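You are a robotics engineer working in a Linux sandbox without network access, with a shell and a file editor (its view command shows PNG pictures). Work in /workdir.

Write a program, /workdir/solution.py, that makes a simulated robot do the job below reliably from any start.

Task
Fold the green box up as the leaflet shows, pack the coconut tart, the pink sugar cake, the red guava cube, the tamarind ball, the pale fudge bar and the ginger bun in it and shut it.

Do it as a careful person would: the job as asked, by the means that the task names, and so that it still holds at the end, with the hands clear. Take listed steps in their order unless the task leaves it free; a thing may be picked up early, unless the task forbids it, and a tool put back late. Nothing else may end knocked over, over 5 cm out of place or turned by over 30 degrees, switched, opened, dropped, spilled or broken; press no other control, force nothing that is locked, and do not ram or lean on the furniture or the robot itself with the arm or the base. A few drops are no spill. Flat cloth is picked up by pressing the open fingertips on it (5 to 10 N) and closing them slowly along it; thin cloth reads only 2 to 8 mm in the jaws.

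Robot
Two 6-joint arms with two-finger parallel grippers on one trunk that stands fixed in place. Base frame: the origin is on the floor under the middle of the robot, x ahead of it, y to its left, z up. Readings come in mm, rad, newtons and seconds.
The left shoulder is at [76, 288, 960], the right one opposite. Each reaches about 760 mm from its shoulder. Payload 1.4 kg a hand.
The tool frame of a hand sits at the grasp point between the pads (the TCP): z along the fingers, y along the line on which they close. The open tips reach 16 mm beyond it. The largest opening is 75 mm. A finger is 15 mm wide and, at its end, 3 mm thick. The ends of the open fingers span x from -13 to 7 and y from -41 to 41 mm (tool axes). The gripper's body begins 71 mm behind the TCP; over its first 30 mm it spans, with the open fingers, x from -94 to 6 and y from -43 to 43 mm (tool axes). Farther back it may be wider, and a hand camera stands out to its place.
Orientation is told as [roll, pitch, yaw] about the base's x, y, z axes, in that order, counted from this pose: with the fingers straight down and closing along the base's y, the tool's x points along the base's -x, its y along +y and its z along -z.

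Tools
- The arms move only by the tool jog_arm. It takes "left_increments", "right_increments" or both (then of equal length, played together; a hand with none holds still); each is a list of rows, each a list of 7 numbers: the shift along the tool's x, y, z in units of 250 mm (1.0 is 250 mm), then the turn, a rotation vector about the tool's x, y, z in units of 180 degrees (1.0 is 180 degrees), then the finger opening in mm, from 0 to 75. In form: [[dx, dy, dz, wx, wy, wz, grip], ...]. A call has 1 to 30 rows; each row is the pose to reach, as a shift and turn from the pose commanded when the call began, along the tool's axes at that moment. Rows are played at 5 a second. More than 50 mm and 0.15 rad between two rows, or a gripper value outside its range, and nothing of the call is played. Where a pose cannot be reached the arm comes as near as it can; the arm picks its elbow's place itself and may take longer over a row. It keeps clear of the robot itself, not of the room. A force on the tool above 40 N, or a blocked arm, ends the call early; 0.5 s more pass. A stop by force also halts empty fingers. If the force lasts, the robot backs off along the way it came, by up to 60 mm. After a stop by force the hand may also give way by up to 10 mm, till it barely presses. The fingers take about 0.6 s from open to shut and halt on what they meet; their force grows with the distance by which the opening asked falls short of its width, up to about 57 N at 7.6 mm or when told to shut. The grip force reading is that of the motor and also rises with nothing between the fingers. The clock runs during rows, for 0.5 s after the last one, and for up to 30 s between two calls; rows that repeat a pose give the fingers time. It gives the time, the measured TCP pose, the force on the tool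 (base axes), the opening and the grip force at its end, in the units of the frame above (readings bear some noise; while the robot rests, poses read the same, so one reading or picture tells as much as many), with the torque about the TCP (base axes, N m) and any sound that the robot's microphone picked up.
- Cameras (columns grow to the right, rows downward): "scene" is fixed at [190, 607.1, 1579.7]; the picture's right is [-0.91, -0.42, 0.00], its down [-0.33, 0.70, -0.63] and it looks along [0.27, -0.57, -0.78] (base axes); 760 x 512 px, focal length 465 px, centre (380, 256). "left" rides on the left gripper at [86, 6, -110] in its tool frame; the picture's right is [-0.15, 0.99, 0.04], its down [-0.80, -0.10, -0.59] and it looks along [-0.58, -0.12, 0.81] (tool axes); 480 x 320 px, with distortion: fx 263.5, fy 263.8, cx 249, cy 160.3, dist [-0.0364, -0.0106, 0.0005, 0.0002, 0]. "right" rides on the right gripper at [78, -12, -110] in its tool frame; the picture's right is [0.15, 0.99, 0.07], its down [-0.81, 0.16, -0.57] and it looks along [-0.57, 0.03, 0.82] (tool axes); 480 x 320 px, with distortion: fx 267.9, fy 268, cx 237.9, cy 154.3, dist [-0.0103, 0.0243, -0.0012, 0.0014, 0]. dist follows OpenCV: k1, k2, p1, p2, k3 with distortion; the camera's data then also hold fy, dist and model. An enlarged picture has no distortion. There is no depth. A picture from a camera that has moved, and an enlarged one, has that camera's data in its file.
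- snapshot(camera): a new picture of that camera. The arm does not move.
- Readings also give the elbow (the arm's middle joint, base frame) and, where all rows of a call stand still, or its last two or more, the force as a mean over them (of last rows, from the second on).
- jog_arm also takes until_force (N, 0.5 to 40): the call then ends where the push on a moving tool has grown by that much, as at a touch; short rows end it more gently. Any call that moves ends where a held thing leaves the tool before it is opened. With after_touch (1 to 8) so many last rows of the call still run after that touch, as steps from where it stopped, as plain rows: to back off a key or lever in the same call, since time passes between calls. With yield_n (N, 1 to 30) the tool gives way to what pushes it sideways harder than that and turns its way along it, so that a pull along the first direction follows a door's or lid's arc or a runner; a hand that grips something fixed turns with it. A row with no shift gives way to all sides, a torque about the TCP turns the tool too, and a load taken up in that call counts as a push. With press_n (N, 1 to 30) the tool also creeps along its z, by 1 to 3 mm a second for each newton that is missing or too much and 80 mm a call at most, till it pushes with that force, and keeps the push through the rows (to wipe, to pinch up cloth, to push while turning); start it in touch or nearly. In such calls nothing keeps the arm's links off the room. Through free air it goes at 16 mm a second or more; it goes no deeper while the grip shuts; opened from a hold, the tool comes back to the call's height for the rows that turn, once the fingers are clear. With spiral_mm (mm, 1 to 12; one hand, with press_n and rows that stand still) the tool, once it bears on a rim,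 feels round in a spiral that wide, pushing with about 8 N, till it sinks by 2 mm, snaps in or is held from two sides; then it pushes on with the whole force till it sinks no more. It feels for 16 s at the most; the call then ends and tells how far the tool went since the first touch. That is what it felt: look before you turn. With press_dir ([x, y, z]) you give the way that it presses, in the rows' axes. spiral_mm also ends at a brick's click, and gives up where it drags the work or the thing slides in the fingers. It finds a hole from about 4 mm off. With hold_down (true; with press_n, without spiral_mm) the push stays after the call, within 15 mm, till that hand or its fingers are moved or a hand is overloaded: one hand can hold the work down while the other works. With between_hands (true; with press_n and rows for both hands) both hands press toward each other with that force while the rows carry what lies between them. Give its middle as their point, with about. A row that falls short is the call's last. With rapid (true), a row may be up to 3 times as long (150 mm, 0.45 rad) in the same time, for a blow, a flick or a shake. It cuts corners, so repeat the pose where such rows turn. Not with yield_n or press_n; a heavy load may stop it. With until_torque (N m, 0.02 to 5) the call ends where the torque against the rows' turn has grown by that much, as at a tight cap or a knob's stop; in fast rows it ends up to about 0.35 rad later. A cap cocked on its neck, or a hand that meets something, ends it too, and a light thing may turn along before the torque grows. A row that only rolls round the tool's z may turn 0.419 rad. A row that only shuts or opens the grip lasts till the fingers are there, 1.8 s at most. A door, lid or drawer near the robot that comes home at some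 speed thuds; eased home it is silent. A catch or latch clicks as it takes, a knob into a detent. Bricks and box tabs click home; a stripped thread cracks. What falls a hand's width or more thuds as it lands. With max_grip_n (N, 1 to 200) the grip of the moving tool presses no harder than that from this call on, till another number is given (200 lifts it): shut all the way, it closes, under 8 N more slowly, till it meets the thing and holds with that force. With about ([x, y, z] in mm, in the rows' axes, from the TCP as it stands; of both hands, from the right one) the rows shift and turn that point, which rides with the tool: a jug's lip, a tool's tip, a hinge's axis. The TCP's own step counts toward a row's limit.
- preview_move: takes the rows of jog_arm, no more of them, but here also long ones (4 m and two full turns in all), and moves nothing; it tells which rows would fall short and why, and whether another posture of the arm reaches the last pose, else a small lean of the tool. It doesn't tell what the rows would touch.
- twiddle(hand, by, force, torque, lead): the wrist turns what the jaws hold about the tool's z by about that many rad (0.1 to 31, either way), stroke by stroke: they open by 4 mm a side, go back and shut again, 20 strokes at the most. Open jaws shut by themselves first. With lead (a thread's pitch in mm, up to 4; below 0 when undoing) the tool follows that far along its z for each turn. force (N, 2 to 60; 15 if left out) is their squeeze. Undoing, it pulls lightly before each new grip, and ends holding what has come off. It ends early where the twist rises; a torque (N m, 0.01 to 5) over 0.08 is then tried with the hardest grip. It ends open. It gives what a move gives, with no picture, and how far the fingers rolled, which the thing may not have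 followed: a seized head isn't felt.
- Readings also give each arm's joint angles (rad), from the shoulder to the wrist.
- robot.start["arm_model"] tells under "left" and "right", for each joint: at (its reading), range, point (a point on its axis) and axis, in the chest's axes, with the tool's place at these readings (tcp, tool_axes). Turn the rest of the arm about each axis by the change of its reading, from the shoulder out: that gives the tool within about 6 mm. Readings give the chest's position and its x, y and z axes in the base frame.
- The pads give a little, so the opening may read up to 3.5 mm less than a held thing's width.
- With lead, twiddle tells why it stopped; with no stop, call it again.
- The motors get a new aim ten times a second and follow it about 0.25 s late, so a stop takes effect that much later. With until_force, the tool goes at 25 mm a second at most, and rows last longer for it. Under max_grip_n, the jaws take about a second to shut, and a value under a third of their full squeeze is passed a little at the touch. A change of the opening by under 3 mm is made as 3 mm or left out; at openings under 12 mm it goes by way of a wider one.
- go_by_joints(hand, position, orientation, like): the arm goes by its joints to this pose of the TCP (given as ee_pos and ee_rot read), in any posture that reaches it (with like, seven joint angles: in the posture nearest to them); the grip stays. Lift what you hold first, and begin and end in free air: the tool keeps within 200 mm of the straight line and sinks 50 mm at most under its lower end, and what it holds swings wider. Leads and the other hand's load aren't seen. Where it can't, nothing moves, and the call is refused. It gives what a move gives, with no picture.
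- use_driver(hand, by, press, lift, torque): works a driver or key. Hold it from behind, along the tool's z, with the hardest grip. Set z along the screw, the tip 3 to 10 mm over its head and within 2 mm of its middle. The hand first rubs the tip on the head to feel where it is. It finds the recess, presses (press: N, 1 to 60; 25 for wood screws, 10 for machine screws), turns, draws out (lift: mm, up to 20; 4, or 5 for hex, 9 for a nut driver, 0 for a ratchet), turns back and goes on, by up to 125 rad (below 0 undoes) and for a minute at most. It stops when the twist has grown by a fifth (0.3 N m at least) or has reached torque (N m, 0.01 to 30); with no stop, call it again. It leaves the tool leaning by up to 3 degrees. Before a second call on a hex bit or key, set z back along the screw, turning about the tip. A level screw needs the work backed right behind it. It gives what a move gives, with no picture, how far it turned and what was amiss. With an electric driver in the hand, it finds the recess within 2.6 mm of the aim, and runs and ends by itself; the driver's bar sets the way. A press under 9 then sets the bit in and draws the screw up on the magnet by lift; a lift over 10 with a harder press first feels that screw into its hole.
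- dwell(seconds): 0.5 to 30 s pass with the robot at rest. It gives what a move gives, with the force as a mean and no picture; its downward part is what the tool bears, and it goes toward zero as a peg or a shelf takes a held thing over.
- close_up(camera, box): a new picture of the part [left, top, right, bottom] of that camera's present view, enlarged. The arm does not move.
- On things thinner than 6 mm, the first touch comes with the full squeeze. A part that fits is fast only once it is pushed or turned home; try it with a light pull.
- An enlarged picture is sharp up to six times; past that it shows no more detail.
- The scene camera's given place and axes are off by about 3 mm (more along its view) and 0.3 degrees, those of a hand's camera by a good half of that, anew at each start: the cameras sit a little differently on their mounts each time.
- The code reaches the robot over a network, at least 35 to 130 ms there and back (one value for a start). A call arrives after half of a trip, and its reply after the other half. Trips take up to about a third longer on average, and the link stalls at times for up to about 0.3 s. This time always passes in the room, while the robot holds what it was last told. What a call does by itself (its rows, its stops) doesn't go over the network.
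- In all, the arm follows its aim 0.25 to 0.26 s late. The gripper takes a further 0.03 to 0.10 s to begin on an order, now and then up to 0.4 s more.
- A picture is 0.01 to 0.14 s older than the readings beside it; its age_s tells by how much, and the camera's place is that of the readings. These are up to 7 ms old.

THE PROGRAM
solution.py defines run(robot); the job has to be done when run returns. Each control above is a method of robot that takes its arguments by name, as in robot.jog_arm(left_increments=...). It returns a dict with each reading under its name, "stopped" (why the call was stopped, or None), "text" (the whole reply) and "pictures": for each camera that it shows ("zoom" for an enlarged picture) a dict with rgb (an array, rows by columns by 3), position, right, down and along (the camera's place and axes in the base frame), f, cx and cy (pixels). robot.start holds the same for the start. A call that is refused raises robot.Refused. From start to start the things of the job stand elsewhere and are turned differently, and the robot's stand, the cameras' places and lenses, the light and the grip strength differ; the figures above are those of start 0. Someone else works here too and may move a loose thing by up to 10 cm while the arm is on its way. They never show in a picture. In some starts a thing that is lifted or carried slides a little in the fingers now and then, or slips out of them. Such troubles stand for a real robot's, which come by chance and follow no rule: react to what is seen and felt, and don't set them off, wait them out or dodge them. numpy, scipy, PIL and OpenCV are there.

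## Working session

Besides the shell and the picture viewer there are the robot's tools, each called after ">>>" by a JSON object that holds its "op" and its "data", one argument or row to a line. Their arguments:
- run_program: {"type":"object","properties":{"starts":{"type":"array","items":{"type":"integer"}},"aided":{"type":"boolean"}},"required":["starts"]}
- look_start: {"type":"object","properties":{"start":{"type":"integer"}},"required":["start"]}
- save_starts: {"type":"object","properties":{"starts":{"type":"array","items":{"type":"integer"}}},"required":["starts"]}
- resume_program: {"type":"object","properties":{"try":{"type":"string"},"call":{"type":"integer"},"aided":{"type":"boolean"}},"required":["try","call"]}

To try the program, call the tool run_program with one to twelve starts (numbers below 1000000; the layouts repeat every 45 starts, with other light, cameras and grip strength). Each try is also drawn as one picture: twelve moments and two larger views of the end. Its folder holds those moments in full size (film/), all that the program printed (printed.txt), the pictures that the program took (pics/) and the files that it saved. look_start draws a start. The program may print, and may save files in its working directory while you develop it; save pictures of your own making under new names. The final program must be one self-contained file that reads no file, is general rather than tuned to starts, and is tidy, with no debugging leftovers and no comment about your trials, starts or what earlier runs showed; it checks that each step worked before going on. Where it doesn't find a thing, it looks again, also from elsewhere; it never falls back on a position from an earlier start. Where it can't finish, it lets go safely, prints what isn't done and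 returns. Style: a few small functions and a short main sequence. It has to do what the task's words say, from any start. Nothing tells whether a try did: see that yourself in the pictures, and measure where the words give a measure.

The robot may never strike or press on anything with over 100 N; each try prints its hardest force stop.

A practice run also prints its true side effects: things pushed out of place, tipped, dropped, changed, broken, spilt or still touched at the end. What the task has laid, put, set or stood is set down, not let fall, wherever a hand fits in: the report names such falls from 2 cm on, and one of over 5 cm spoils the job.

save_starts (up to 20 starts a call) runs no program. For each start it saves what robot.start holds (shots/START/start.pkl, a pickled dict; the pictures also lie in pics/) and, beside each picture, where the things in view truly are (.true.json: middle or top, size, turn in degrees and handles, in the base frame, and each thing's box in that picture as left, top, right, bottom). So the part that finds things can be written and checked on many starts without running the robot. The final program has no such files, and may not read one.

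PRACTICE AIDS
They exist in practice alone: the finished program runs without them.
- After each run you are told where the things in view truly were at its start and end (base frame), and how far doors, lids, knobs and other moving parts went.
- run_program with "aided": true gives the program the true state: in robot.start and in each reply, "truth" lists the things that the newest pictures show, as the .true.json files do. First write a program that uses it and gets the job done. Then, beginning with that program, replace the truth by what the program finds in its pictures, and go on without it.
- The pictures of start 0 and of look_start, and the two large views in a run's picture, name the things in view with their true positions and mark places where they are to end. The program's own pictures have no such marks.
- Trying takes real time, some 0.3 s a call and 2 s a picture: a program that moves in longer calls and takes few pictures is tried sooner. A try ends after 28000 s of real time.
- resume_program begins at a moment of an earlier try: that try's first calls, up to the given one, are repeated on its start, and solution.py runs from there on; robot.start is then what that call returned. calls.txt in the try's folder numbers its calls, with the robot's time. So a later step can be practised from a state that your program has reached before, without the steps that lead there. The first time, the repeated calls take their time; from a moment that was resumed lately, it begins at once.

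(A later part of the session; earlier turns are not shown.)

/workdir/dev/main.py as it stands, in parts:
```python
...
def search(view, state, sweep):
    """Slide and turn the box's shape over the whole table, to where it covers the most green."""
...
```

>>> {"op": "run_program", "data": {
  "starts": [25,90,93,22,24,26],
  "aided": true
}}

```text
start 25: the program ran to its end; ended at 735 s after 423 calls; force stops 0; side effects: none; picture: runs/167_start25/film.png
truly, at the start (base frame, mm): green box middle [474.0, 180.0, 744.0], turned 169.0 degrees; coconut tart middle [628.0, -275.0, 756.0], turned 164.0 degrees; green box inside top [474.0, 178.0, 746.0], turned 169.0 degrees; pink sugar cake middle [677.0, -253.0, 757.0], turned -150.0 degrees; red guava cube middle [664.0, -331.0, 759.0], turned 156.0 degrees; tamarind ball middle [716.0, -348.0, 761.0], turned -3.0 degrees; pale fudge bar middle [746.0, -207.0, 758.0], turned -140.0 degrees; ginger bun middle [768.0, -294.0, 758.0], turned -48.0 degrees; green box right lid wing middle [319.0, 2.0, 744.0], turned to 0.0 degrees (shut 90.0, open 0.0); green box right back ear middle [329.0, 104.0, 744.0], turned to 0.0 degrees (shut 90.0, open 0.0); green box lid middle [435.0, -18.0, 744.0], turned to 0.0 degrees (shut 90.0, open 0.0); green box right side middle [348.0, 204.0, 744.0], turned to 0.0 degrees (shut 90.0, open 0.0); green box back wall middle [454.0, 78.0, 744.0], turned to -0.0 degrees (shut 90.0, open 0.0); green box lid flap middle [417.0, -110.0, 744.0], turned to 0.0 degrees (shut 90.0, open 0.0); green box right front ear middle [369.0, 308.0, 744.0], turned to 0.0 degrees (shut 90.0, open 0.0); green box left lid wing middle [551.0, -43.0, 744.0], turned to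 0.0 degrees (shut 90.0, open 0.0)
truly, at the end (base frame, mm): green box middle [401.0, 176.0, 744.0], turned 171.0 degrees; coconut tart middle [340.0, 152.0, 756.0], turned -138.0 degrees; green box inside top [401.0, 174.0, 746.0], turned 171.0 degrees; pink sugar cake middle [348.0, 213.0, 757.0], turned -120.0 degrees; red guava cube middle [391.0, 135.0, 759.0], turned -128.0 degrees; tamarind ball middle [452.0, 134.0, 760.0], turned 62.0 degrees; pale fudge bar middle [408.0, 207.0, 757.0], turned -125.0 degrees; ginger bun middle [464.0, 196.0, 757.0], turned 5.0 degrees; green box lid flap middle [357.0, -116.0, 745.0], turned to 0.0 degrees (shut 90.0, open 0.0); green box lid middle [371.0, -23.0, 744.0], turned to 0.0 degrees (shut 90.0, open 0.0); green box right lid wing middle [253.0, -8.0, 745.0], turned to 0.0 degrees (shut 90.0, open 0.0); green box inner wall middle [424.0, 326.0, 745.0], turned to -0.0 degrees (shut 90.0, open 0.0); green box wall top middle [421.0, 302.0, 745.0], turned to -0.0 degrees (shut 90.0, open 0.0); green box left lid wing middle [487.0, -44.0, 745.0], turned to 0.0 degrees (shut 90.0, open 0.0); green box front wall middle [417.0, 278.0, 745.0], turned to 0.0 degrees (shut 90.0, open 0.0); green box right side middle [275.0, 195.0, 745.0], turned to 0.0 degrees (shut 90.0, open 0.0)
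truly, parts that move: green box right lid wing turns from 90 (shut) to 0 (open) degrees: 0 at the start, 0 to 0 on the way, 0 at the end; green box right back ear turns from 90 (shut) to 0 (open) degrees: 0 at the start, 0 to 0 on the way, 0 at the end; green box lid turns from 90 (shut) to 0 (open) degrees: 0 at the start, 0 to 0 on the way, 0 at the end; green box right side turns from 90 (shut) to 0 (open) degrees: 0 at the start, 0 to 0 on the way, 0 at the end; green box back wall turns from 90 (shut) to 0 (open) degrees: -0 at the start, -0 to -0 on the way, -0 at the end; green box lid flap turns from 90 (shut) to 0 (open) degrees: 0 at the start, 0 to 0 on the way, 0 at the end; green box right front ear turns from 90 (shut) to 0 (open) degrees: 0 at the start, 0 to 0 on the way, 0 at the end; green box left lid wing turns from 90 (shut) to 0 (open) degrees: 0 at the start, 0 to 0 on the way, 0 at the end

start 90: the program ran to its end; ended at 805 s after 427 calls; force stops 0; side effects: none; picture: runs/167_start90/film.png
truly, at the start (base frame, mm): green box middle [428.0, 93.0, 738.0], turned 19.0 degrees; coconut tart middle [664.0, -187.0, 751.0], turned -24.0 degrees; green box inside top [427.0, 95.0, 739.0], turned 19.0 degrees; pink sugar cake middle [620.0, -255.0, 752.0], turned -53.0 degrees; red guava cube middle [514.0, -202.0, 752.0], turned 165.0 degrees; tamarind ball middle [566.0, -325.0, 753.0], turned 88.0 degrees; pale fudge bar middle [590.0, -146.0, 750.0], turned -166.0 degrees; ginger bun middle [499.0, -278.0, 752.0], turned 173.0 degrees; green box left side middle [307.0, 51.0, 738.0], turned to 0.0 degrees (shut 90.0, open 0.0); green box left back ear middle [273.0, 149.0, 738.0], turned to 0.0 degrees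 (shut 90.0, open 0.0); green box left front ear middle [341.0, -48.0, 738.0], turned to 0.0 degrees (shut 90.0, open 0.0); green box back wall middle [394.0, 191.0, 738.0], turned to -0.0 degrees (shut 90.0, open 0.0); green box front wall middle [462.0, -4.0, 738.0], turned to -0.0 degrees (shut 90.0, open 0.0); green box left lid wing middle [249.0, 248.0, 738.0], turned to 0.0 degrees (shut 90.0, open 0.0); green box wall top middle [470.0, -28.0, 738.0], turned to -0.0 degrees (shut 90.0, open 0.0); green box inner wall middle [478.0, -51.0, 738.0], turned to 0.0 degrees (shut 90.0, open 0.0)
truly, at the end (base frame, mm): green box middle [395.0, 174.0, 738.0], turned 22.0 degrees; coconut tart middle [350.0, 134.0, 750.0], turned 19.0 degrees; green box inside top [394.0, 176.0, 739.0], turned 22.0 degrees; pink sugar cake middle [399.0, 148.0, 751.0], turned 53.0 degrees; red guava cube middle [330.0, 187.0, 751.0], turned -131.0 degrees; tamarind ball middle [399.0, 210.0, 752.0], turned 147.0 degrees; pale fudge bar middle [466.0, 174.0, 749.0], turned -130.0 degrees; ginger bun middle [448.0, 226.0, 751.0], turned 142.0 degrees; green box lid middle [319.0, 361.0, 738.0], turned to -0.0 degrees (shut 90.0, open 0.0); green box right lid wing middle [428.0, 408.0, 738.0], turned to 0.0 degrees (shut 90.0, open 0.0); green box back wall middle [356.0, 270.0, 738.0], turned to 0.0 degrees (shut 90.0, open 0.0); green box left front ear middle [315.0, 29.0, 738.0], turned to 0.0 degrees (shut 90.0, open 0.0); baking tray middle [565.0, -219.0, 740.0], turned -34.0 degrees; green box left back ear middle [238.0, 222.0, 738.0], turned to 0.0 degrees (shut 90.0, open 0.0); green box right back ear middle [475.0, 317.0, 738.0], turned to 0.0 degrees (shut 90.0, open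 0.0); green box inner wall middle [451.0, 33.0, 738.0], turned to 0.0 degrees (shut 90.0, open 0.0)
truly, parts that move: green box left side turns from 90 (shut) to 0 (open) degrees: 0 at the start, 0 to 0 on the way, 0 at the end; green box left back ear turns from 90 (shut) to 0 (open) degrees: 0 at the start, 0 to 0 on the way, 0 at the end; green box left front ear turns from 90 (shut) to 0 (open) degrees: 0 at the start, 0 to 0 on the way, 0 at the end; green box back wall turns from 90 (shut) to 0 (open) degrees: -0 at the start, -0 to -0 on the way, 0 at the end; green box front wall turns from 90 (shut) to 0 (open) degrees: -0 at the start, -0 to -0 on the way, 0 at the end; green box left lid wing turns from 90 (shut) to 0 (open) degrees: 0 at the start, 0 to 0.1 on the way, 0.1 at the end; green box wall top turns from 90 (shut) to 0 (open) degrees: -0 at the start, -0 to -0 on the way, 0 at the end; green box inner wall turns from 90 (shut) to 0 (open) degrees: 0 at the start, 0 to 0 on the way, 0 at the end

start 93: the program ran to its end; ended at 518 s after 282 calls; force stops 0; side effects: none; picture: runs/167_start93/film.png
truly, at the start (base frame, mm): green box middle [376.0, 155.0, 751.0], turned 4.0 degrees; coconut tart middle [526.0, -44.0, 764.0], turned 29.0 degrees; green box inside top [376.0, 157.0, 752.0], turned 4.0 degrees; pink sugar cake middle [627.0, -163.0, 764.0], turned 77.0 degrees; red guava cube middle [493.0, -156.0, 766.0], turned 115.0 degrees; tamarind ball middle [541.0, -110.0, 767.0], turned 178.0 degrees; pale fudge bar middle [462.0, -115.0, 764.0], turned 30.0 degrees; ginger bun middle [564.0, -185.0, 764.0], turned 91.0 degrees; green box left side middle [248.0, 146.0, 751.0], turned to 0.0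 degrees (shut 90.0, open 0.0); green box left front ear middle [256.0, 41.0, 751.0], turned to 0.0 degrees (shut 90.0, open 0.0); green box front wall middle [383.0, 52.0, 751.0], turned to -0.0 degrees (shut 90.0, open 0.0); green box wall top middle [385.0, 27.0, 751.0], turned to -0.0 degrees (shut 90.0, open 0.0); green box left back ear middle [241.0, 248.0, 751.0], turned to 0.0 degrees (shut 90.0, open 0.0); green box inner wall middle [387.0, 3.0, 751.0], turned to 0.0 degrees (shut 90.0, open 0.0); baking tray middle [535.0, -133.0, 753.0], turned 42.0 degrees; green box back wall middle [368.0, 258.0, 751.0], turned to -0.0 degrees (shut 90.0, open 0.0)
truly, at the end (base frame, mm): green box middle [377.0, 178.0, 751.0], turned 5.0 degrees; coconut tart middle [313.0, 207.0, 763.0], turned 61.0 degrees; green box inside top [377.0, 180.0, 752.0], turned 5.0 degrees; pink sugar cake middle [318.0, 150.0, 763.0], turned 150.0 degrees; red guava cube middle [433.0, 159.0, 765.0], turned 141.0 degrees; tamarind ball middle [376.0, 220.0, 766.0], turned -145.0 degrees; pale fudge bar middle [429.0, 219.0, 763.0], turned 55.0 degrees; ginger bun middle [380.0, 162.0, 763.0], turned 132.0 degrees; green box lid flap middle [354.0, 472.0, 751.0], turned to 0.0 degrees (shut 90.0, open 0.0); green box left lid wing middle [243.0, 373.0, 751.0], turned to 0.1 degrees (shut 90.0, open 0.0); green box lid middle [361.0, 379.0, 751.0], turned to -0.0 degrees (shut 90.0, open 0.0); green box left back ear middle [241.0, 271.0, 751.0], turned to 0.0 degrees (shut 90.0, open 0.0); baking tray middle [536.0, -133.0, 754.0], turned 42.0 degrees; green box back wall middle [369.0, 281.0, 751.0], turned to 0.0 degrees (shut 90.0, open 0.0); green box inner wall middle [389.0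, 26.0, 751.0], turned to 0.0 degrees (shut 90.0, open 0.0); green box right lid wing middle [479.0, 391.0, 751.0], turned to 0.0 degrees (shut 90.0, open 0.0)
truly, parts that move: green box left side turns from 90 (shut) to 0 (open) degrees: 0 at the start, 0 to 0 on the way, 0 at the end; green box left front ear turns from 90 (shut) to 0 (open) degrees: 0 at the start, 0 to 0 on the way, 0 at the end; green box front wall turns from 90 (shut) to 0 (open) degrees: -0 at the start, -0 to -0 on the way, 0 at the end; green box wall top turns from 90 (shut) to 0 (open) degrees: -0 at the start, -0 to -0 on the way, 0 at the end; green box left back ear turns from 90 (shut) to 0 (open) degrees: 0 at the start, 0 to 0 on the way, 0 at the end; green box inner wall turns from 90 (shut) to 0 (open) degrees: 0 at the start, 0 to 0 on the way, 0 at the end; green box back wall turns from 90 (shut) to 0 (open) degrees: -0 at the start, -0 to -0 on the way, 0 at the end; green box left lid wing turns from 90 (shut) to 0 (open) degrees: 0 at the start, 0 to 0.1 on the way, 0.1 at the end

start 22: the program ran to its end; ended at 555 s after 304 calls; force stops 0; side effects: sweet ginger bun broken; picture: runs/167_start22/film.png
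truly, at the start (base frame, mm): green box middle [424.0, 180.0, 734.0], turned 37.0 degrees; coconut tart middle [419.0, -151.0, 747.0], turned 172.0 degrees; green box inside top [423.0, 181.0, 736.0], turned 37.0 degrees; pink sugar cake middle [451.0, -220.0, 748.0], turned -104.0 degrees; red guava cube middle [515.0, -162.0, 750.0], turned 179.0 degrees; tamarind ball middle [503.0, -110.0, 750.0], turned -30.0 degrees; pale fudge bar middle [559.0, -92.0, 747.0], turned -123.0 degrees; ginger bun middle [614.0, -125.0, 748.0], turned -120.0 degrees; green box left side middle [322.0, 102.0, 734.0], turned to 0.0 degrees (shut 90.0, open 0.0); green box left front ear middle [386.0, 19.0, 734.0], turned to 0.0 degrees (shut 90.0, open 0.0); green box left back ear middle [260.0, 184.0, 734.0], turned to 0.0 degrees (shut 90.0, open 0.0); green box front wall middle [486.0, 98.0, 734.0], turned to -0.0 degrees (shut 90.0, open 0.0); green box back wall middle [361.0, 262.0, 734.0], turned to -0.0 degrees (shut 90.0, open 0.0); green box wall top middle [501.0, 78.0, 734.0], turned to -0.0 degrees (shut 90.0, open 0.0); baking tray middle [510.0, -139.0, 737.0], turned -67.0 degrees; green box inner wall middle [516.0, 58.0, 734.0], turned to 0.0 degrees (shut 90.0, open 0.0)
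truly, at the end (base frame, mm): green box middle [415.0, 178.0, 734.0], turned 37.0 degrees; coconut tart middle [395.0, 211.0, 746.0], turned -108.0 degrees; green box inside top [414.0, 179.0, 736.0], turned 37.0 degrees; pink sugar cake middle [442.0, 248.0, 746.0], turned -34.0 degrees; red guava cube middle [426.0, 158.0, 749.0], turned -128.0 degrees; tamarind ball middle [351.0, 176.0, 749.0], turned -18.0 degrees; pale fudge bar middle [476.0, 194.0, 746.0], turned -40.0 degrees; ginger bun middle [385.0, 127.0, 747.0], turned -84.0 degrees; green box lid flap middle [237.0, 413.0, 734.0], turned to 0.0 degrees (shut 90.0, open 0.0); green box lid middle [293.0, 338.0, 734.0], turned to -0.0 degrees (shut 90.0, open 0.0); green box right lid wing middle [386.0, 412.0, 734.0], turned to 0.0 degrees (shut 90.0, open 0.0); baking tray middle [510.0, -139.0, 737.0], turned -67.0 degrees; green box left lid wing middle [197.0, 269.0, 734.0], turned to 0.0 degrees (shut 90.0, open 0.0); green box left front ear middle [377.0, 17.0, 734.0], turned to 0.0 degrees (shut 90.0, open 0.0); green box back wall middle [353.0, 260.0, 734.0], turned to 0.0 degrees (shut 90.0, open 0.0); green box right back ear middle [455.0, 337.0, 734.0], turned to 0.0 degrees (shut 90.0, open 0.0)
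truly, parts that move: green box left side turns from 90 (shut) to 0 (open) degrees: 0 at the start, 0 to 0 on the way, 0 at the end; green box left front ear turns from 90 (shut) to 0 (open) degrees: 0 at the start, 0 to 0 on the way, 0 at the end; green box left back ear turns from 90 (shut) to 0 (open) degrees: 0 at the start, 0 to 0 on the way, 0 at the end; green box front wall turns from 90 (shut) to 0 (open) degrees: -0 at the start, -0 to -0 on the way, 0 at the end; green box back wall turns from 90 (shut) to 0 (open) degrees: -0 at the start, -0 to -0 on the way, 0 at the end; green box wall top turns from 90 (shut) to 0 (open) degrees: -0 at the start, -0 to -0 on the way, 0 at the end; green box inner wall turns from 90 (shut) to 0 (open) degrees: 0 at the start, 0 to 0 on the way, 0 at the end; green box left lid wing turns from 90 (shut) to 0 (open) degrees: 0 at the start, 0 to 0 on the way, 0 at the end

start 24: the program ran to its end; ended at 609 s after 326 calls; force stops 0; side effects: sweet tray was pushed out of place; picture: runs/167_start24/film.png
truly, at the start (base frame, mm): green box middle [361.0, 290.0, 747.0], turned -13.0 degrees; coconut tart middle [347.0, 45.0, 759.0], turned -85.0 degrees; green box inside top [361.0, 292.0, 748.0], turned -13.0 degrees; pink sugar cake middle [528.0, 41.0, 760.0], turned 81.0 degrees; red guava cube middle [435.0, -4.0, 763.0], turned 18.0 degrees; tamarind ball middle [441.0, 56.0, 763.0], turned -94.0 degrees; pale fudge bar middle [356.0, -33.0, 760.0], turned -38.0 degrees; ginger bun middle [525.0, -15.0, 761.0], turned -137.0 degrees; green box front wall middle [338.0, 189.0, 747.0], turned to -0.0 degrees (shut 90.0, open 0.0); green box wall top middle [332.0, 165.0, 747.0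], turned to -0.0 degrees (shut 90.0, open 0.0); green box inner wall middle [327.0, 141.0, 747.0], turned to 0.0 degrees (shut 90.0, open 0.0); baking tray middle [435.0, 15.0, 749.0], turned 91.0 degrees; green box left front ear middle [213.0, 216.0, 747.0], turned to 0.0 degrees (shut 90.0, open 0.0); green box left side middle [236.0, 319.0, 747.0], turned to 0.0 degrees (shut 90.0, open 0.0); green box right front ear middle [462.0, 159.0, 747.0], turned to 0.0 degrees (shut 90.0, open 0.0); green box right side middle [486.0, 261.0, 747.0], turned to 0.0 degrees (shut 90.0, open 0.0)
truly, at the end (base frame, mm): green box middle [372.0, 195.0, 747.0], turned -13.0 degrees; coconut tart middle [383.0, 232.0, 758.0], turned -61.0 degrees; green box inside top [372.0, 197.0, 748.0], turned -13.0 degrees; pink sugar cake middle [311.0, 186.0, 759.0], turned 144.0 degrees; red guava cube middle [319.0, 242.0, 762.0], turned 143.0 degrees; tamarind ball middle [425.0, 165.0, 762.0], turned -70.0 degrees; pale fudge bar middle [436.0, 217.0, 759.0], turned 54.0 degrees; ginger bun middle [368.0, 178.0, 760.0], turned -119.0 degrees; green box left lid wing middle [303.0, 421.0, 747.0], turned to 0.0 degrees (shut 90.0, open 0.0); green box left back ear middle [271.0, 324.0, 747.0], turned to 0.0 degrees (shut 90.0, open 0.0); green box lid flap middle [439.0, 482.0, 747.0], turned to 0.0 degrees (shut 90.0, open 0.0); green box lid middle [418.0, 391.0, 747.0], turned to -0.0 degrees (shut 90.0, open 0.0); baking tray middle [446.0, -75.0, 749.0], turned 97.0 degrees; green box back wall middle [395.0, 296.0, 747.0], turned to 0.0 degrees (shut 90.0, open 0.0); green box left side middle [247.0, 224.0, 747.0], turned to 0.0 degrees (shut 90.0, open 0.0); green box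 inner wall middle [337.0, 47.0, 747.0], turned to 0.2 degrees (shut 90.0, open 0.0)
truly, parts that move: green box front wall turns from 90 (shut) to 0 (open) degrees: -0 at the start, -0 to -0 on the way, 0 at the end; green box wall top turns from 90 (shut) to 0 (open) degrees: -0 at the start, -0 to 0.2 on the way, 0.2 at the end; green box inner wall turns from 90 (shut) to 0 (open) degrees: 0 at the start, 0 to 0.2 on the way, 0.2 at the end; green box left front ear turns from 90 (shut) to 0 (open) degrees: 0 at the start, 0 to 0 on the way, 0 at the end; green box left side turns from 90 (shut) to 0 (open) degrees: 0 at the start, 0 to 0 on the way, 0 at the end; green box right front ear turns from 90 (shut) to 0 (open) degrees: 0 at the start, 0 to 0.1 on the way, 0.1 at the end; green box right side turns from 90 (shut) to 0 (open) degrees: 0 at the start, 0 to 0 on the way, 0 at the end; green box back wall turns from 90 (shut) to 0 (open) degrees: -0 at the start, -0.1 to -0 on the way, 0 at the end

start 26: the program ran to its end; ended at 590 s after 302 calls; force stops 0; side effects: none; picture: runs/167_start26/film.png
truly, at the start (base frame, mm): green box middle [378.0, 143.0, 739.0], turned -7.0 degrees; coconut tart middle [678.0, -142.0, 752.0], turned -107.0 degrees; green box inside top [379.0, 144.0, 740.0], turned -7.0 degrees; pink sugar cake middle [617.0, -116.0, 753.0], turned 112.0 degrees; red guava cube middle [655.0, -215.0, 754.0], turned 98.0 degrees; tamarind ball middle [593.0, -197.0, 755.0], turned -24.0 degrees; pale fudge bar middle [613.0, -291.0, 752.0], turned 122.0 degrees; ginger bun middle [568.0, -247.0, 753.0], turned 21.0 degrees; green box front wall middle [366.0, 40.0, 739.0], turned to -0.0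 degrees (shut 90.0, open 0.0); green box wall top middle [364.0, 15.0, 739.0], turned to -0.0 degrees (shut 90.0, open 0.0); green box inner wall middle [361.0, -9.0, 739.0], turned to 0.0 degrees (shut 90.0, open 0.0); green box left front ear middle [239.0, 53.0, 739.0], turned to 0.0 degrees (shut 90.0, open 0.0); green box left side middle [251.0, 158.0, 739.0], turned to 0.0 degrees (shut 90.0, open 0.0); green box right front ear middle [493.0, 23.0, 739.0], turned to 0.0 degrees (shut 90.0, open 0.0); green box back wall middle [390.0, 245.0, 739.0], turned to -0.0 degrees (shut 90.0, open 0.0); green box right side middle [506.0, 128.0, 739.0], turned to 0.0 degrees (shut 90.0, open 0.0)
truly, at the end (base frame, mm): green box middle [381.0, 184.0, 739.0], turned -6.0 degrees; coconut tart middle [322.0, 170.0, 750.0], turned -59.0 degrees; green box inside top [381.0, 186.0, 740.0], turned -6.0 degrees; pink sugar cake middle [333.0, 235.0, 751.0], turned 144.0 degrees; red guava cube middle [379.0, 160.0, 753.0], turned 145.0 degrees; tamarind ball middle [435.0, 156.0, 754.0], turned 16.0 degrees; pale fudge bar middle [385.0, 221.0, 751.0], turned -122.0 degrees; ginger bun middle [445.0, 218.0, 752.0], turned 68.0 degrees; green box left lid wing middle [284.0, 400.0, 739.0], turned to 0.0 degrees (shut 90.0, open 0.0); green box lid flap middle [412.0, 478.0, 739.0], turned to 0.0 degrees (shut 90.0, open 0.0); green box left back ear middle [264.0, 300.0, 739.0], turned to 0.0 degrees (shut 90.0, open 0.0); green box lid middle [402.0, 385.0, 739.0], turned to -0.0 degrees (shut 90.0, open 0.0); green box back wall middle [391.0, 287.0, 739.0], turned to 0.0 degrees (shut 90.0, open 0.0); green box inner wall middle [365.0, 33.0, 739.0], turned to 0.0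 degrees (shut 90.0, open 0.0); green box wall top middle [367.0, 57.0, 739.0], turned to 0.0 degrees (shut 90.0, open 0.0); green box left side middle [253.0, 198.0, 739.0], turned to 0.0 degrees (shut 90.0, open 0.0)
truly, parts that move: green box front wall turns from 90 (shut) to 0 (open) degrees: -0 at the start, -0 to -0 on the way, 0 at the end; green box wall top turns from 90 (shut) to 0 (open) degrees: -0 at the start, -0 to -0 on the way, 0 at the end; green box inner wall turns from 90 (shut) to 0 (open) degrees: 0 at the start, 0 to 0 on the way, 0 at the end; green box left front ear turns from 90 (shut) to 0 (open) degrees: 0 at the start, 0 to 0 on the way, 0 at the end; green box left side turns from 90 (shut) to 0 (open) degrees: 0 at the start, 0 to 0 on the way, 0 at the end; green box right front ear turns from 90 (shut) to 0 (open) degrees: 0 at the start, 0 to 0 on the way, 0 at the end; green box back wall turns from 90 (shut) to 0 (open) degrees: -0 at the start, -0 to -0 on the way, 0 at the end; green box right side turns from 90 (shut) to 0 (open) degrees: 0 at the start, 0 to 0 on the way, 0 at the end
```

```bash
cd /workdir; for s in 22 25 90 93 24 26; do echo == $s; grep -E '!!|limit|pick|grips|stop|heard' runs/167_start$s/log.txt | grep -v 'tilt None' | sed -E 's/\(.*\)//; s/\[.*\]//' | paste - - | cut -c1-200; done
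```

```text
== 22
113 grips 34.4/0.0 0.0/25.2 0.0/24.8 0.0/24.7	113 pick coco 0 coco   tilt 36 w 0.0
132 grips 36.8/2.6 36.8/2.4 36.8/2.8	132 pick pink 1 pink   tilt 36 w 36.8
163 grips 43.2/1.3 43.2/0.9 40.8/4.1	163 pick coco 0 coco   tilt 21 w 40.8
196 grips 32.0/0.2 32.0/0.4 30.8/6.1	196 pick tama 1 tama   tilt 9 w 30.8
226 grips 46.4/6.9 47.2/4.7 47.2/4.9	226 pick pale 0 pale   tilt 30 w 47.2
258 grips 28.8/5.1 28.8/5.1 28.8/5.2	258 pick red  1 red    tilt 18 w 28.8
292 grips 42.0/4.8 36.4/5.3 36.4/5.4	292 pick ging 1 ging   tilt 21 w 36.4
== 25
124 grips 44.2/1.0 44.2/1.0 39.2/3.7	124 pick coco 1 coco   tilt 21 w 39.2
157 grips 32.6/3.2 32.6/2.7 32.6/2.5	157 pick red  1 red    tilt 30 w 32.6
189 grips 32.3/4.2 32.3/4.3 32.3/4.9	189 pick tama 1 tama   tilt 42 w 32.3
231 grips 29.5/2.3 29.4/2.1 29.4/2.4	231 pick pink 0 pink   tilt 33 w 29.4
328 grips 28.4/6.2 28.1/4.5 28.1/4.8	328 pick pale 1 pale   tilt 48 w 28.1
363 grips 24.9/5.3 24.9/5.3 24.9/5.3	363 pick pale 1 pale   tilt 42 w 24.9
407 grips 41.2/1.2 41.1/1.1 35.9/5.8	407 pick ging 1 ging   tilt 48 w 35.9
== 90
114 grips 34.0/0.0 0.0/30.6 0.0/30.7 0.0/31.0	114 pick coco 1 ging   tilt 36 w 0.0
135 grips 34.9/0.0 0.0/11.5 0.0/11.2 0.0/11.0	135 pick coco 1 ging   tilt 36 w 0.0
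155 grips 31.5/0.0 0.0/21.7 0.0/22.3 0.0/21.9	155 pick coco 1 ging   tilt 36 w 0.0
174 grips 0.0/16.4 0.0/16.8 0.0/16.3	174 pick coco 1 ging   tilt 36 w 0.0
206 grips 45.0/1.2 45.0/1.2 45.0/1.1	206 pick coco 1 ging   tilt 36 w 45.0
237 grips 35.3/1.0 35.3/1.4 35.3/2.0	237 pick tama 1 tama   tilt 24 w 35.3
272 grips 29.9/6.7 30.1/5.7 30.1/6.2	272 pick red  1 red    tilt 15 w 30.1
307 grips 24.1/6.4 23.6/5.8 23.6/5.9	307 pick pale 1 pale   tilt 30 w 23.6
343 grips 48.4/0.6 45.5/1.1 45.5/1.2	343 pick pink 1 pink   tilt 24 w 45.5
381 grips 30.2/2.5 30.1/2.2 30.1/2.2	381 pick pink 0 pink   tilt 27 w 30.1
415 grips 45.4/1.6 45.4/1.7 45.4/1.7	415 pick tama 0 coco   tilt 33 w 45.4
== 93
108 grips 27.1/2.8 27.1/2.7 27.1/2.6	108 pick pale 1 pale   tilt 30 w 27.1
140 grips 33.6/2.9 33.6/3.1 33.6/3.0	140 pick tama 1 tama   tilt 21 w 33.6
170 grips 40.7/0.8 40.7/1.3 40.7/1.4	170 pick coco 1 coco   tilt 15 w 40.7
201 grips 33.0/7.0 33.4/5.7 33.4/5.1	201 pick red  1 red    tilt 18 w 33.4
238 grips 44.9/0.6 39.7/5.0 39.7/4.8	238 pick ging 1 ging   tilt 12 w 39.7
270 grips 40.9/1.6 40.9/1.0 40.9/1.3	270 pick pink 1 pink   tilt 24 w 40.9
== 24
124 grips 26.0/21.2 26.6/6.3 26.6/6.4	124 pick pale 1 pale   tilt 30 w 26.6
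150 grips 42.1/13.1 40.6/5.0 40.6/5.3	150 pick coco 1 coco   tilt 24 w 40.6
184 grips 31.0/1.5 31.0/1.9 31.0/2.3	184 pick red  1 red    tilt 21 w 31.0
185 stop  75.0 6.4	212 grips 32.5/3.1 32.5/3.8 32.5/3.2
212 pick red  1 red    tilt 21 w 32.5	247 grips 30.8/5.7 30.6/5.6 30.6/6.1
247 pick tama 1 tama   tilt 18 w 30.6	277 grips 43.1/1.7 43.1/1.9 43.1/1.3
277 pick coco 1 ging   tilt 12 w 43.1	311 grips 37.0/0.9 37.0/1.6 37.0/1.1
311 pick pink 1 pink   tilt 12 w 37.0	
== 26
111 grips 40.3/1.4 40.3/2.0 40.3/1.6	111 pick coco 1 ging   tilt 30 w 40.3
141 grips 23.7/3.1 23.7/3.4 23.7/2.9	141 pick pale 1 pale   tilt 24 w 23.7
174 grips 36.6/1.8 36.6/1.7 36.6/1.9	174 pick pink 1 pink   tilt 24 w 36.6
213 grips 32.2/3.4 32.2/3.4 32.2/3.6	213 pick tama 1 tama   tilt 18 w 32.2
247 grips 32.9/5.0 32.9/5.0 32.9/4.8	247 pick red  1 red    tilt 27 w 32.9
284 grips 41.8/1.1 41.8/1.0 37.7/4.1	284 pick tama 1 coco   tilt 33 w 37.7
```

```bash
cd /workdir; grep -E 'cal |pick|look' runs/167_start90/log.txt | head -22 | cut -c1-170; grep -E 'cal |pick' runs/167_start22/log.txt | head -4| cut -c1-170; sed -n 184,186p runs/167_start24/calls.txt; grep '^185' runs/167_start24/log.txt; ls runs/167_start90/pics | grep png | tr '\n' ' ' | cut -c1-900; cat dev/sv.py
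```

```text
40 cal right [ -7.   7.  -3. -65.  -8.  25.] [-18.7   1.6  12.7] frame [-0.2  1.5  0. ]
77 cal left [-4. -7. -2.  3. -5. 23.] [-1.3  2.8 10. ] frame [-0.2  1.5  0. ]
82 look [426.  94.  19.] err [-1.7 -0.1 -0.1] sup 0.81 {} 
89 look [407. 161.  21.] err [-1.1 -0.8 -0.1] sup 0.84 {} 
96 look [396. 179.  22.] err [-1.9 -0.1 -0. ] sup 0.84 {} 
99 look [397. 179.  22.] err [-0.9 -0.4  0.3] sup 0.90 {} 
114 pick coco 1 ging [-8.  3.] (1, array([-6., -3.])) tilt 36 w 0.0
119 look [398. 180.  22.] err [0.2 0.8 0.3] sup 0.89 {} 
135 pick coco 1 ging [-11.   7.] (0, array([-0., -4.])) tilt 36 w 0.0
140 look [398. 181.  22.] err [0.6 1.1 0.2] sup 0.90 {} 
155 pick coco 1 ging [-9.  5.] (1, array([-3., -5.])) tilt 36 w 0.0
160 look [398. 181.  22.] err [0.1 1.6 0.3] sup 0.89 {} 
174 pick coco 1 ging [-8.  3.] (1, array([-4., -0.])) tilt 36 w 0.0
179 look [398. 181.  22.] err [-0.2  1.5  0.2] sup 0.89 {} 
187 pick coco 1 ging [-10.   7.] (0, array([52., 13.])) tilt None w 75.1
190 look [397. 180.  22.] err [-0.4  0.9  0.3] sup 0.90 {} 
206 pick coco 1 ging [-11.   8.] (1, array([  5., -16.])) tilt 36 w 45.0
220 look [396. 179.  22.] err [0.7 1.5 0.1] sup 0.90 {} 
237 pick tama 1 tama [-11.   7.] (1, array([ 6., -6.])) tilt 24 w 35.3
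254 look [396. 178.  22.] err [ 1.3  1.7 -0.1] sup 0.90 {} 
272 pick red  1 red  [-7.  5.] (1, array([ 4., -6.])) tilt 15 w 30.1
286 look [396. 178.  22.] err [ 1.3  1.9 -0.1] sup 0.90 {} 
46 cal right [ -8.   6.   1.  16.   4. -60.] [-5.1  7.8  4.7] frame [-6.2  3.7  0. ]
82 cal left [  0. -11.  13. -46.  10. -16.] [-14.3   2.4   5.6] frame [-6.2  3.7  0. ]
113 pick coco 0 coco [-4. -4.] (1, array([-13.,  -8.])) tilt 36 w 0.0
132 pick pink 1 pink [-8. -4.] (0, array([-1.,  2.])) tilt 36 w 36.8
184 363.1 s jog_arm
185 365.7 s jog_arm
186 367.1 s jog_arm
185 stop ['transfer:1401'] row 6 (right hand): the held thing left the tool; the commanded pose is no [0.2, 0.4, 0.2] [-1.7, -2.0, -1.6] 75.0 6.4
000_left.png 000_right.png 000_scene.png 004_scene.png 010_right.png 013_right.png 015_right.png 017_right.png 020_right.png 023_right.png 025_right.png 028_right.png 032_right.png 034_right.png 037_right.png 039_right.png 042_right.png 044_right.png 047_right.png 050_right.png 052_right.png 056_left.png 059_left.png 063_left.png 065_left.png 068_left.png 072_left.png 075_left.png 077_left.png 079_left.png 083_left.png 085_left.png 088_left.png 090_left.png 093_left.png 095_left.png 099_left.png 103_scene.png 105_left.png 113_left.png 121_left.png 125_left.png 128_right.png 130_right.png 134_right.png 147_left.png 151_right.png 153_right.png 156_right.png 171_left.png 174_right.png 176_right.png 179_right.png 193_left.png 196_right.png 198_right.png 201_right.png 214_left.png 217_right.png 219_right.png 222_right.png 226_left.png 229_right.png 231_right.png 234_right.png 258_left.png 261
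import sys,pickle,main
from main import *
_m=main.matched;rec=[]
def m(v,s,c,n,t):
    r=_m(v,s,c,n,t);rec.append((r[0],n,s));return r
main.matched=m
def load(run):
    f=open(f'/workdir/runs/{run}/sweets.pkl','rb');o={}
    try:
        while 1:
            c,rgb,K,p,R,cl,z=pickle.load(f);v=View.__new__(View);v.rgb=np.float32(rgb);v.K,v.p,v.R=K,p,R;v.clear=np.unpackbits(cl)[:rgb[...,0].size].reshape(rgb.shape[:2]);o[c]=v,z
    except EOFError: return o
def show(c,v,z):
    rec.clear();list(sweets_in(v,z));im=np.uint8(np.clip(v.rgb*200,0,255));im[v.clear==0]//=2
    for i in range(0,len(rec),6):
        f,n,s=min(rec[i:i+6]);cv2.polylines(im,[cv2.convexHull(np.int32(s))],1,(0,0,255));cv2.putText(im,'%s %.1f'%(n[:2],f),tuple(np.int32(s.mean(0))-[20,0]),0,.4,(0,255,255))
    cv2.putText(im,str(c),(4,14),0,.5,(255,255,0));return cv2.resize(im,(480,320))[:270]
if __name__=='__main__':
    ims=[]
    for a in sys.argv[1:]:
        if 'start' in a: V=load(a);print(list(V))
        else: ims.append(show(int(a),*V[int(a)]))
    if ims:
        ims+=[0*ims[0]]*(-len(ims)%3);cv2.imwrite('/tmp/m.png',np.vstack([np.hstack(ims[i:i+3]) for i in range(0,len(ims),3)])[...,::-1])
```

```bash
cd /workdir/dev; grep -E 'cal r|pick' ../runs/151_start90/log.txt | cut -c1-120; python sv.py 167_start90 | cut -c1-200
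```

```text
40 cal right [ -6.   1.   0. -63.  -7.  26.] [-17.9   2.7  11.1] frame [-0.2  1.5  0. ]
575 pick coco 1 ging [-8.  3.] (1, array([-5., -3.])) tilt 27 w 43.4
602 pick tama 1 tama [-4.  3.] (1, array([ 1., -6.])) tilt 21 w 34.0
631 pick red  1 red  [-6.  7.] (0, array([ 3., -8.])) tilt 15 w 30.1
668 pick pale 1 pale [-4.  4.] (1, array([ 4., -2.])) tilt 21 w 23.6
704 pick pink 1 pink [-6.  8.] (1, array([ 3., -2.])) tilt 24 w 44.8
734 pick pink 1 pink [-7.  4.] (1, array([ 1., -4.])) tilt 27 w 23.0
767 pick tama 0 coco [-13.   9.] (0, array([10., -1.])) tilt 30 w 45.0
[102, 104, 107, 122, 124, 127, 143, 145, 148, 163, 165, 168, 182, 184, 187, 193, 195, 198, 223, 225, 228, 257, 259, 261, 264, 289, 291, 293, 295, 298, 324, 326, 328, 330, 333, 357, 359, 361, 367, 397,
```

```bash
cd /workdir/dev; python sv.py 167_start90 104 107 127 148 168 198 >/dev/null; cat ../src/c_cal.py
```

```text
def scene_view(robot, around=None):
    """A picture from the fixed camera: the whole, or the part around some points."""
    if around is None:
        return View(robot.snapshot(camera="scene")["pictures"]["scene"], fixed=True)
    whole = scene_view(robot)
    pixels = whole.project(around)
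    part = np.clip([pixels.min(0), pixels.max(0)], 0, whole.clear.shape[::-1]).astype(int).ravel().tolist()
    return View(robot.close_up(camera="scene", box=part)["pictures"]["zoom"], fixed=True)


def hand_view(arm):
    """A picture from the hand's camera, with the hand itself masked."""
    view = View(arm.robot.snapshot(camera=arm.name)["pictures"][arm.name])
    p, R = arm.pose()
    view.p, view.R = p + R @ arm.eye, R @ arm.eye_axes
    for side in -1, 1:
        finger = (FINGER + arm.width / 2 * Y) * [1, side, 1]
        cv2.fillConvexPoly(view.clear, cv2.convexHull(np.int32(view.project(p + finger @ R.T))), 0)
    view.clear[int(0.81 * len(view.clear)):] = 0
    return view


FINGER = np.array([(8, -3, 3), (8, 6, 3), (-8, -3, 3), (10, -3, -71), (10, 28, -62), (-91, 30, -60), (-91, -4, -60)])


def upright(camera):
    """Tool axes with the fingers straight down and the hand's camera on this side."""
    return np.column_stack([camera, np.cross(camera, Z), -Z])


def heading(degrees):
    return np.r_[polar(degrees), 0]


def gaze(arm, target, eye, camera, grip=75):
    """The way point that shows the target above the fingertips, seen from `eye`."""
    level = upright(camera)
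    now, wanted = level @ unit([-0.36, 0, 0.93]), unit(target - eye)
    R = exp(unit(np.cross(now, wanted)) * np.arccos(now @ wanted)) @ level
    return Way(eye - R @ arm.eye, R, grip)


def rest(arm, swivel=0.0):
    """Draw the arm back above its base, turned away from the other one by `swivel` rad."""
    q = [swivel * np.sign(arm.points[0, 1] * arm.axes[0, 2]), 0, 1.75, 1.25, 1.57, 0]
    arm.swing(Way(*arm.forward(q + arm.offset)[:2], arm.way.grip))


def make_way(left, right, otherwise=False):
    """Turn the arms out of the fixed camera's view, in the way that suits its side or else in the other."""
    from_left = (left.robot.start["pictures"]["scene"]["position"][1] > 0) != otherwise
    rest(right, 0.6 if from_left else 1.7)
    rest(left, -1.3 if from_left else 1.7)


def find_flat(left, right):
    """The state of the flat box, with the table's height, as the fixed camera sees it."""
    flat = np.zeros(len(PANELS))
    for otherwise in False, True:
        make_way(left, right, otherwise)
        view = scene_view(left.robot)
        seen = fit(view, search(view, np.r_[0, 0, TABLE, 0, flat], 180), np.r_[30, 30, 20, 10, flat], reach=10)
        if seen.support > 0.55:
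            return seen.state
    raise Trouble("the box is not to be seen")


def viewpoints(arm, place, low, high):
    """Hand poses of all sorts, within the given corners, that show the flat box."""
    dice = np.random.default_rng(int(arm.reply["t"] / 100))
    for _ in range(3000):
        eye = dice.uniform(low, high) + place.origin * Z
        target = place.at(*dice.uniform([-80, -120], [80, 220]))
        way = gaze(arm, target, eye, heading(dice.uniform(0, 360)))
        sight = target - eye
        if (way.p[2] > place.origin[2] + 80 and 270 < way.p[0] < 500 and way.R[2, 2] < -0.6
                and 180 < np.linalg.norm(sight) < -1.7 * sight[2] and roomy(way)
                and arm.solve(way, margin=0.15) is not None):
            yield way


def calibrate(arm, state, ways):
    """Find the joints' offsets, and how the arm's base and camera sit, from views of the flat box."""
    spread = np.r_[0.01, 0.015, 0.015, 0.06, 0.02, 0.06, 15, 8, 5, [2.5] * 3, [0.003] * 3]
    eye, eye_axes, errors, sights = arm.eye, arm.eye_axes, 0 * spread, []

    def misses(errors):
        arm.offset, arm.shift, slid, twist = np.split(errors * spread, [6, 9, 12])
        arm.eye, arm.eye_axes = eye + slid, exp(twist) @ eye_axes
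        found = [errors]
        for q, seen_p, seen_R, weight in sights:
            p, R, _ = arm.forward(q + arm.offset)
            miss = np.r_[seen_p - p - R @ arm.eye, 200 * log(seen_R @ (R @ arm.eye_axes).T)]
            found.append(2 * np.arcsinh(weight @ miss / 2))
        return np.concatenate(found)

    for way in itertools.islice(ways, 30):
        if not worked(arm.robot, arm.swing, way):
            continue
        view = hand_view(arm)
        seen = fit(view, state, 0 * state, unrest=30, reach=70 if len(sights) < 3 else 25)
        if seen.support > 0.68:
            weight = np.linalg.cholesky(np.linalg.inv(np.linalg.inv(seen.weight) / 2 + 0.6 * np.eye(6))).T
            sights.append((arm.q, view.p + seen.shake[:3], exp(seen.shake[3:] / 200) @ view.R, weight))
            errors = least_squares(misses, errors, max_nfev=4).x
            misses(errors)
        if len(sights) == 16:
            return
    raise Trouble(f"the {arm.name} camera does not see the box well enough")
```

View /tmp/m.png

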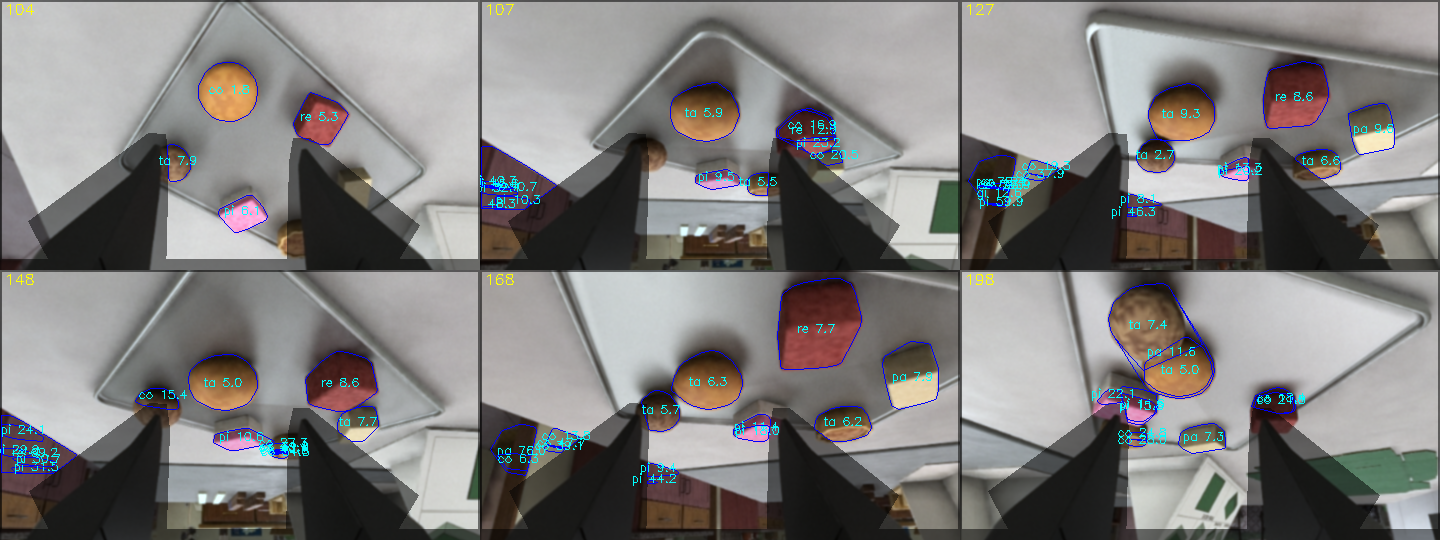

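```bash
cd /workdir; grep -h -E '^[0-9]+ [AC] (coco|ging|pink)' runs/159*/log.txt | cut -c1-190; python - <<'E'
import glob,re,numpy as np
R=[]
for f in glob.glob('/workdir/runs/1[3-6]*/log.txt'):
    for l in open(f):
        m=re.search(r'pick .*\((\d), array\(\[ *(\S+), *(\S+)\]\)\) tilt (\d+) w (\S+)',l)
        if m: R.append([float(x) for x in m.groups()])
R=np.array(R)
for a,b in (0,12),(12,21),(21,30),(30,39),(39,50):
    s=R[(R[:,3]>=a)&(R[:,3]<b)];w=s[s[:,0]==1]
    print(a,b,len(s),len(w),'rms corr %.1f'%np.sqrt((w[:,1:3]**2).sum(1).mean()),'miss',(s[:,4]<12).sum())
E
```

```text
58 A coco 43.2/1.5>43.2/1.4 42.2/4.3>41.8/1.7 41.8/5.7>41.3/2.5 41.9/3.2>41.8/1.9 43.0/10.9>41.3/2.3 42.6/5.6>41.8/2.0 43.5/7.9>41.3/2.5
51 C coco 44.5/7.0>43.4/2.1 42.2/3.0>42.2/3.4 41.4/5.9>41.0/4.5 45.2/1.5>40.9/4.1 44.2/11.7>42.6/3.2 41.3/6.5>40.9/4.2 44.8/9.7>42.5/2.7
66 C pink 36.2/2.8>36.2/2.6 35.2/5.4>35.0/4.3 35.2/5.4>35.0/4.6 36.6/2.6>36.6/2.4 37.1/2.4>37.1/2.3 35.2/4.7>35.0/4.6 36.6/1.9>36.6/2.4
110 C ging 37.6/4.2>37.3/2.8 37.4/11.5>36.0/3.2 37.2/1.2>37.3/1.5 37.4/1.8>37.4/1.6 36.6/10.5>35.3/3.3 36.6/1.9>36.6/2.4 36.2/3.0>36.2/1.9
61 A coco 0.0/0.1>0.0/0.0 0.0/4.9>0.0/4.7 0.0/10.5>0.0/10.0 0.0/20.6>0.0/20.8 0.0/6.6>0.0/7.6 0.0/39.5>0.0/39.4 0.0/0.0>0.0/0.0
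71 A pink 39.6/0.9>39.6/0.9 40.0/1.2>40.0/1.0 38.4/1.7>38.4/1.5 38.4/1.7>38.4/1.3 39.6/0.8>39.6/0.5 40.0/1.0>40.0/0.8 38.4/2.5>38.4/2.1
119 A ging 42.0/10.6>38.8/5.7 44.8/0.9>44.4/0.9 43.6/1.0>43.6/1.0 43.6/8.0>42.4/1.6 45.2/1.0>40.8/1.0 44.0/1.2>44.0/1.4 43.2/6.5>42.4/1.9
0 12 60 52 rms corr 5.0 miss 0
12 21 159 119 rms corr 5.4 miss 0
21 30 114 76 rms corr 4.6 miss 0
30 39 51 22 rms corr 8.1 miss 5
39 50 27 12 rms corr 17.1 miss 0
```

```bash
cd /workdir; grep -h -E '^[0-9]+ [AC] (red|pale|tama)' runs/159*/log.txt | cut -c1-190;  grep -h -E '^[0-9]+ [DE] ' runs/159*/log.txt | cut -c1-190
```

```text
75 C red  31.1/2.7>31.1/2.4 31.4/1.9>31.4/1.1 31.0/3.2>31.0/3.4 31.3/2.1>31.3/2.4 31.4/1.0>31.4/0.4 30.5/5.9>30.5/5.6 31.4/1.5>31.4/1.4
86 C tama 34.3/6.4>34.3/6.5 34.6/5.9>34.6/5.6 35.8/1.3>35.8/1.4 34.7/5.2>34.7/5.6 34.6/5.4>34.6/5.6 35.2/3.1>35.2/3.5 34.9/4.5>34.9/4.3
95 C pale 46.6/3.4>46.6/3.2 45.4/8.5>43.1/17.4 44.2/6.0>44.2/5.8 44.2/6.1>44.2/5.5 44.8/3.2>44.8/3.3 45.1/2.3>45.1/1.9 44.8/4.0>44.8/4.0
80 A red  31.6/2.4>31.6/2.5 32.0/1.3>32.0/1.4 31.2/2.8>31.2/2.9 31.6/2.3>31.6/2.0 32.0/1.5>32.0/1.7 32.0/1.0>32.0/1.0 31.6/2.1>31.6/2.4
95 A tama 30.0/1.7>30.8/5.1 32.0/0.9>32.0/0.8 31.2/4.8>31.2/4.7 32.0/0.7>32.0/0.6 31.6/2.1>31.6/2.2 30.4/3.2>30.8/4.6 32.0/0.4>32.0/1.0
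109 A pale 25.6/17.1>26.4/5.0 25.6/17.0>26.4/4.7 26.8/3.0>26.8/2.8 27.2/1.4>27.2/2.0 26.8/2.7>26.8/2.6 26.4/4.6>26.4/4.3 25.6/17.7>26.4/5.7
52 D coco 36.8/4.6>36.2/7.4 42.6/0.6>42.6/1.4 42.8/0.8>42.8/1.1 42.0/1.6>42.0/0.8 42.1/0.9>42.1/1.2 42.2/0.9>42.2/1.1 42.5/1.0>42.5/0.3
67 D pink 30.0/3.0>30.0/3.5 33.2/1.2>33.2/1.2 30.5/1.9>30.5/2.4 29.2/3.3>29.2/3.4 28.9/4.0>28.9/3.9 29.5/3.4>29.5/3.2 30.0/2.8>30.0/2.6
80 D red  28.1/5.8>28.1/5.6 27.8/6.3>27.8/6.6 28.6/3.3>28.6/3.3 28.2/4.5>28.2/4.0 27.4/7.4>27.6/5.9 27.1/6.4>27.2/5.8 27.7/3.0>27.7/2.7
93 D tama 30.6/4.9>30.6/5.3 31.8/0.9>31.8/0.6 31.2/2.0>31.2/2.7 30.8/3.3>30.8/3.5 32.0/0.3>32.0/0.7 31.0/3.2>31.0/3.0 30.5/5.2>30.5/5.2
106 D pale 47.9/4.9>47.9/4.6 48.5/3.8>48.5/3.6 48.2/4.3>48.2/4.4 47.5/6.3>47.6/6.2 49.0/2.3>49.0/2.0 48.2/3.8>48.2/3.5 48.0/4.3>48.0/3.8
117 D ging 41.2/2.0>41.2/2.7 40.8/2.8>40.8/2.7 42.4/2.2!>42.2/1.5 41.8/2.1>41.8/2.0 43.0/1.3>43.0/1.3 42.2/2.2>42.2/1.9 42.4/1.7>42.4/1.1
55 E coco 43.1/1.0>43.1/0.7 39.7/5.1>39.5/3.3 41.8/6.2>41.0/2.5 42.6/7.9>41.4/1.9 42.8/2.1>42.8/1.5 40.7/2.5>40.9/2.6 42.9/1.3>42.9/1.1
66 E pink 39.1/1.4>39.1/0.2 39.1/0.6>39.1/0.3 38.4/1.2>38.4/1.1 38.6/0.9>38.6/1.2 38.8/0.9>38.8/1.1 37.2/1.9>37.2/2.4 38.4/1.4>38.4/1.7
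77 E red  32.5/2.5>32.5/2.5 31.2/8.7>31.5/6.1 32.1/3.6>32.1/3.5 32.5/2.3>32.5/2.1 31.2/7.6>31.5/6.3 32.9/1.4>32.9/1.6 32.3/3.2>32.3/3.1
85 E tama 27.9/0.0>27.9/0.2 27.0/0.0>27.0/0.0 27.0/0.1>27.0/0.1 26.0/0.0>26.0/0.1 26.0/0.0>26.0/0.0 27.2/0.0>27.2/0.1 26.0/0.1>26.0/0.0
98 E pale 26.8/4.7>26.8/4.6 26.8/5.0>26.8/4.6 27.7/0.6>27.7/0.2 26.0/13.1>26.2/5.7 27.4/1.1>27.4/1.3 26.2/5.4>26.2/5.6 26.2/5.5>26.2/5.8
107 E ging 42.0/0.8>40.9/0.5! 41.0/0.7>41.0/0.5 41.0/1.0>41.0/0.9 39.7/2.3>39.5/1.9! 39.7/1.0>39.7/1.4 38.8/3.8>38.4/2.4! 40.5/1.1>40.5/0.8
```

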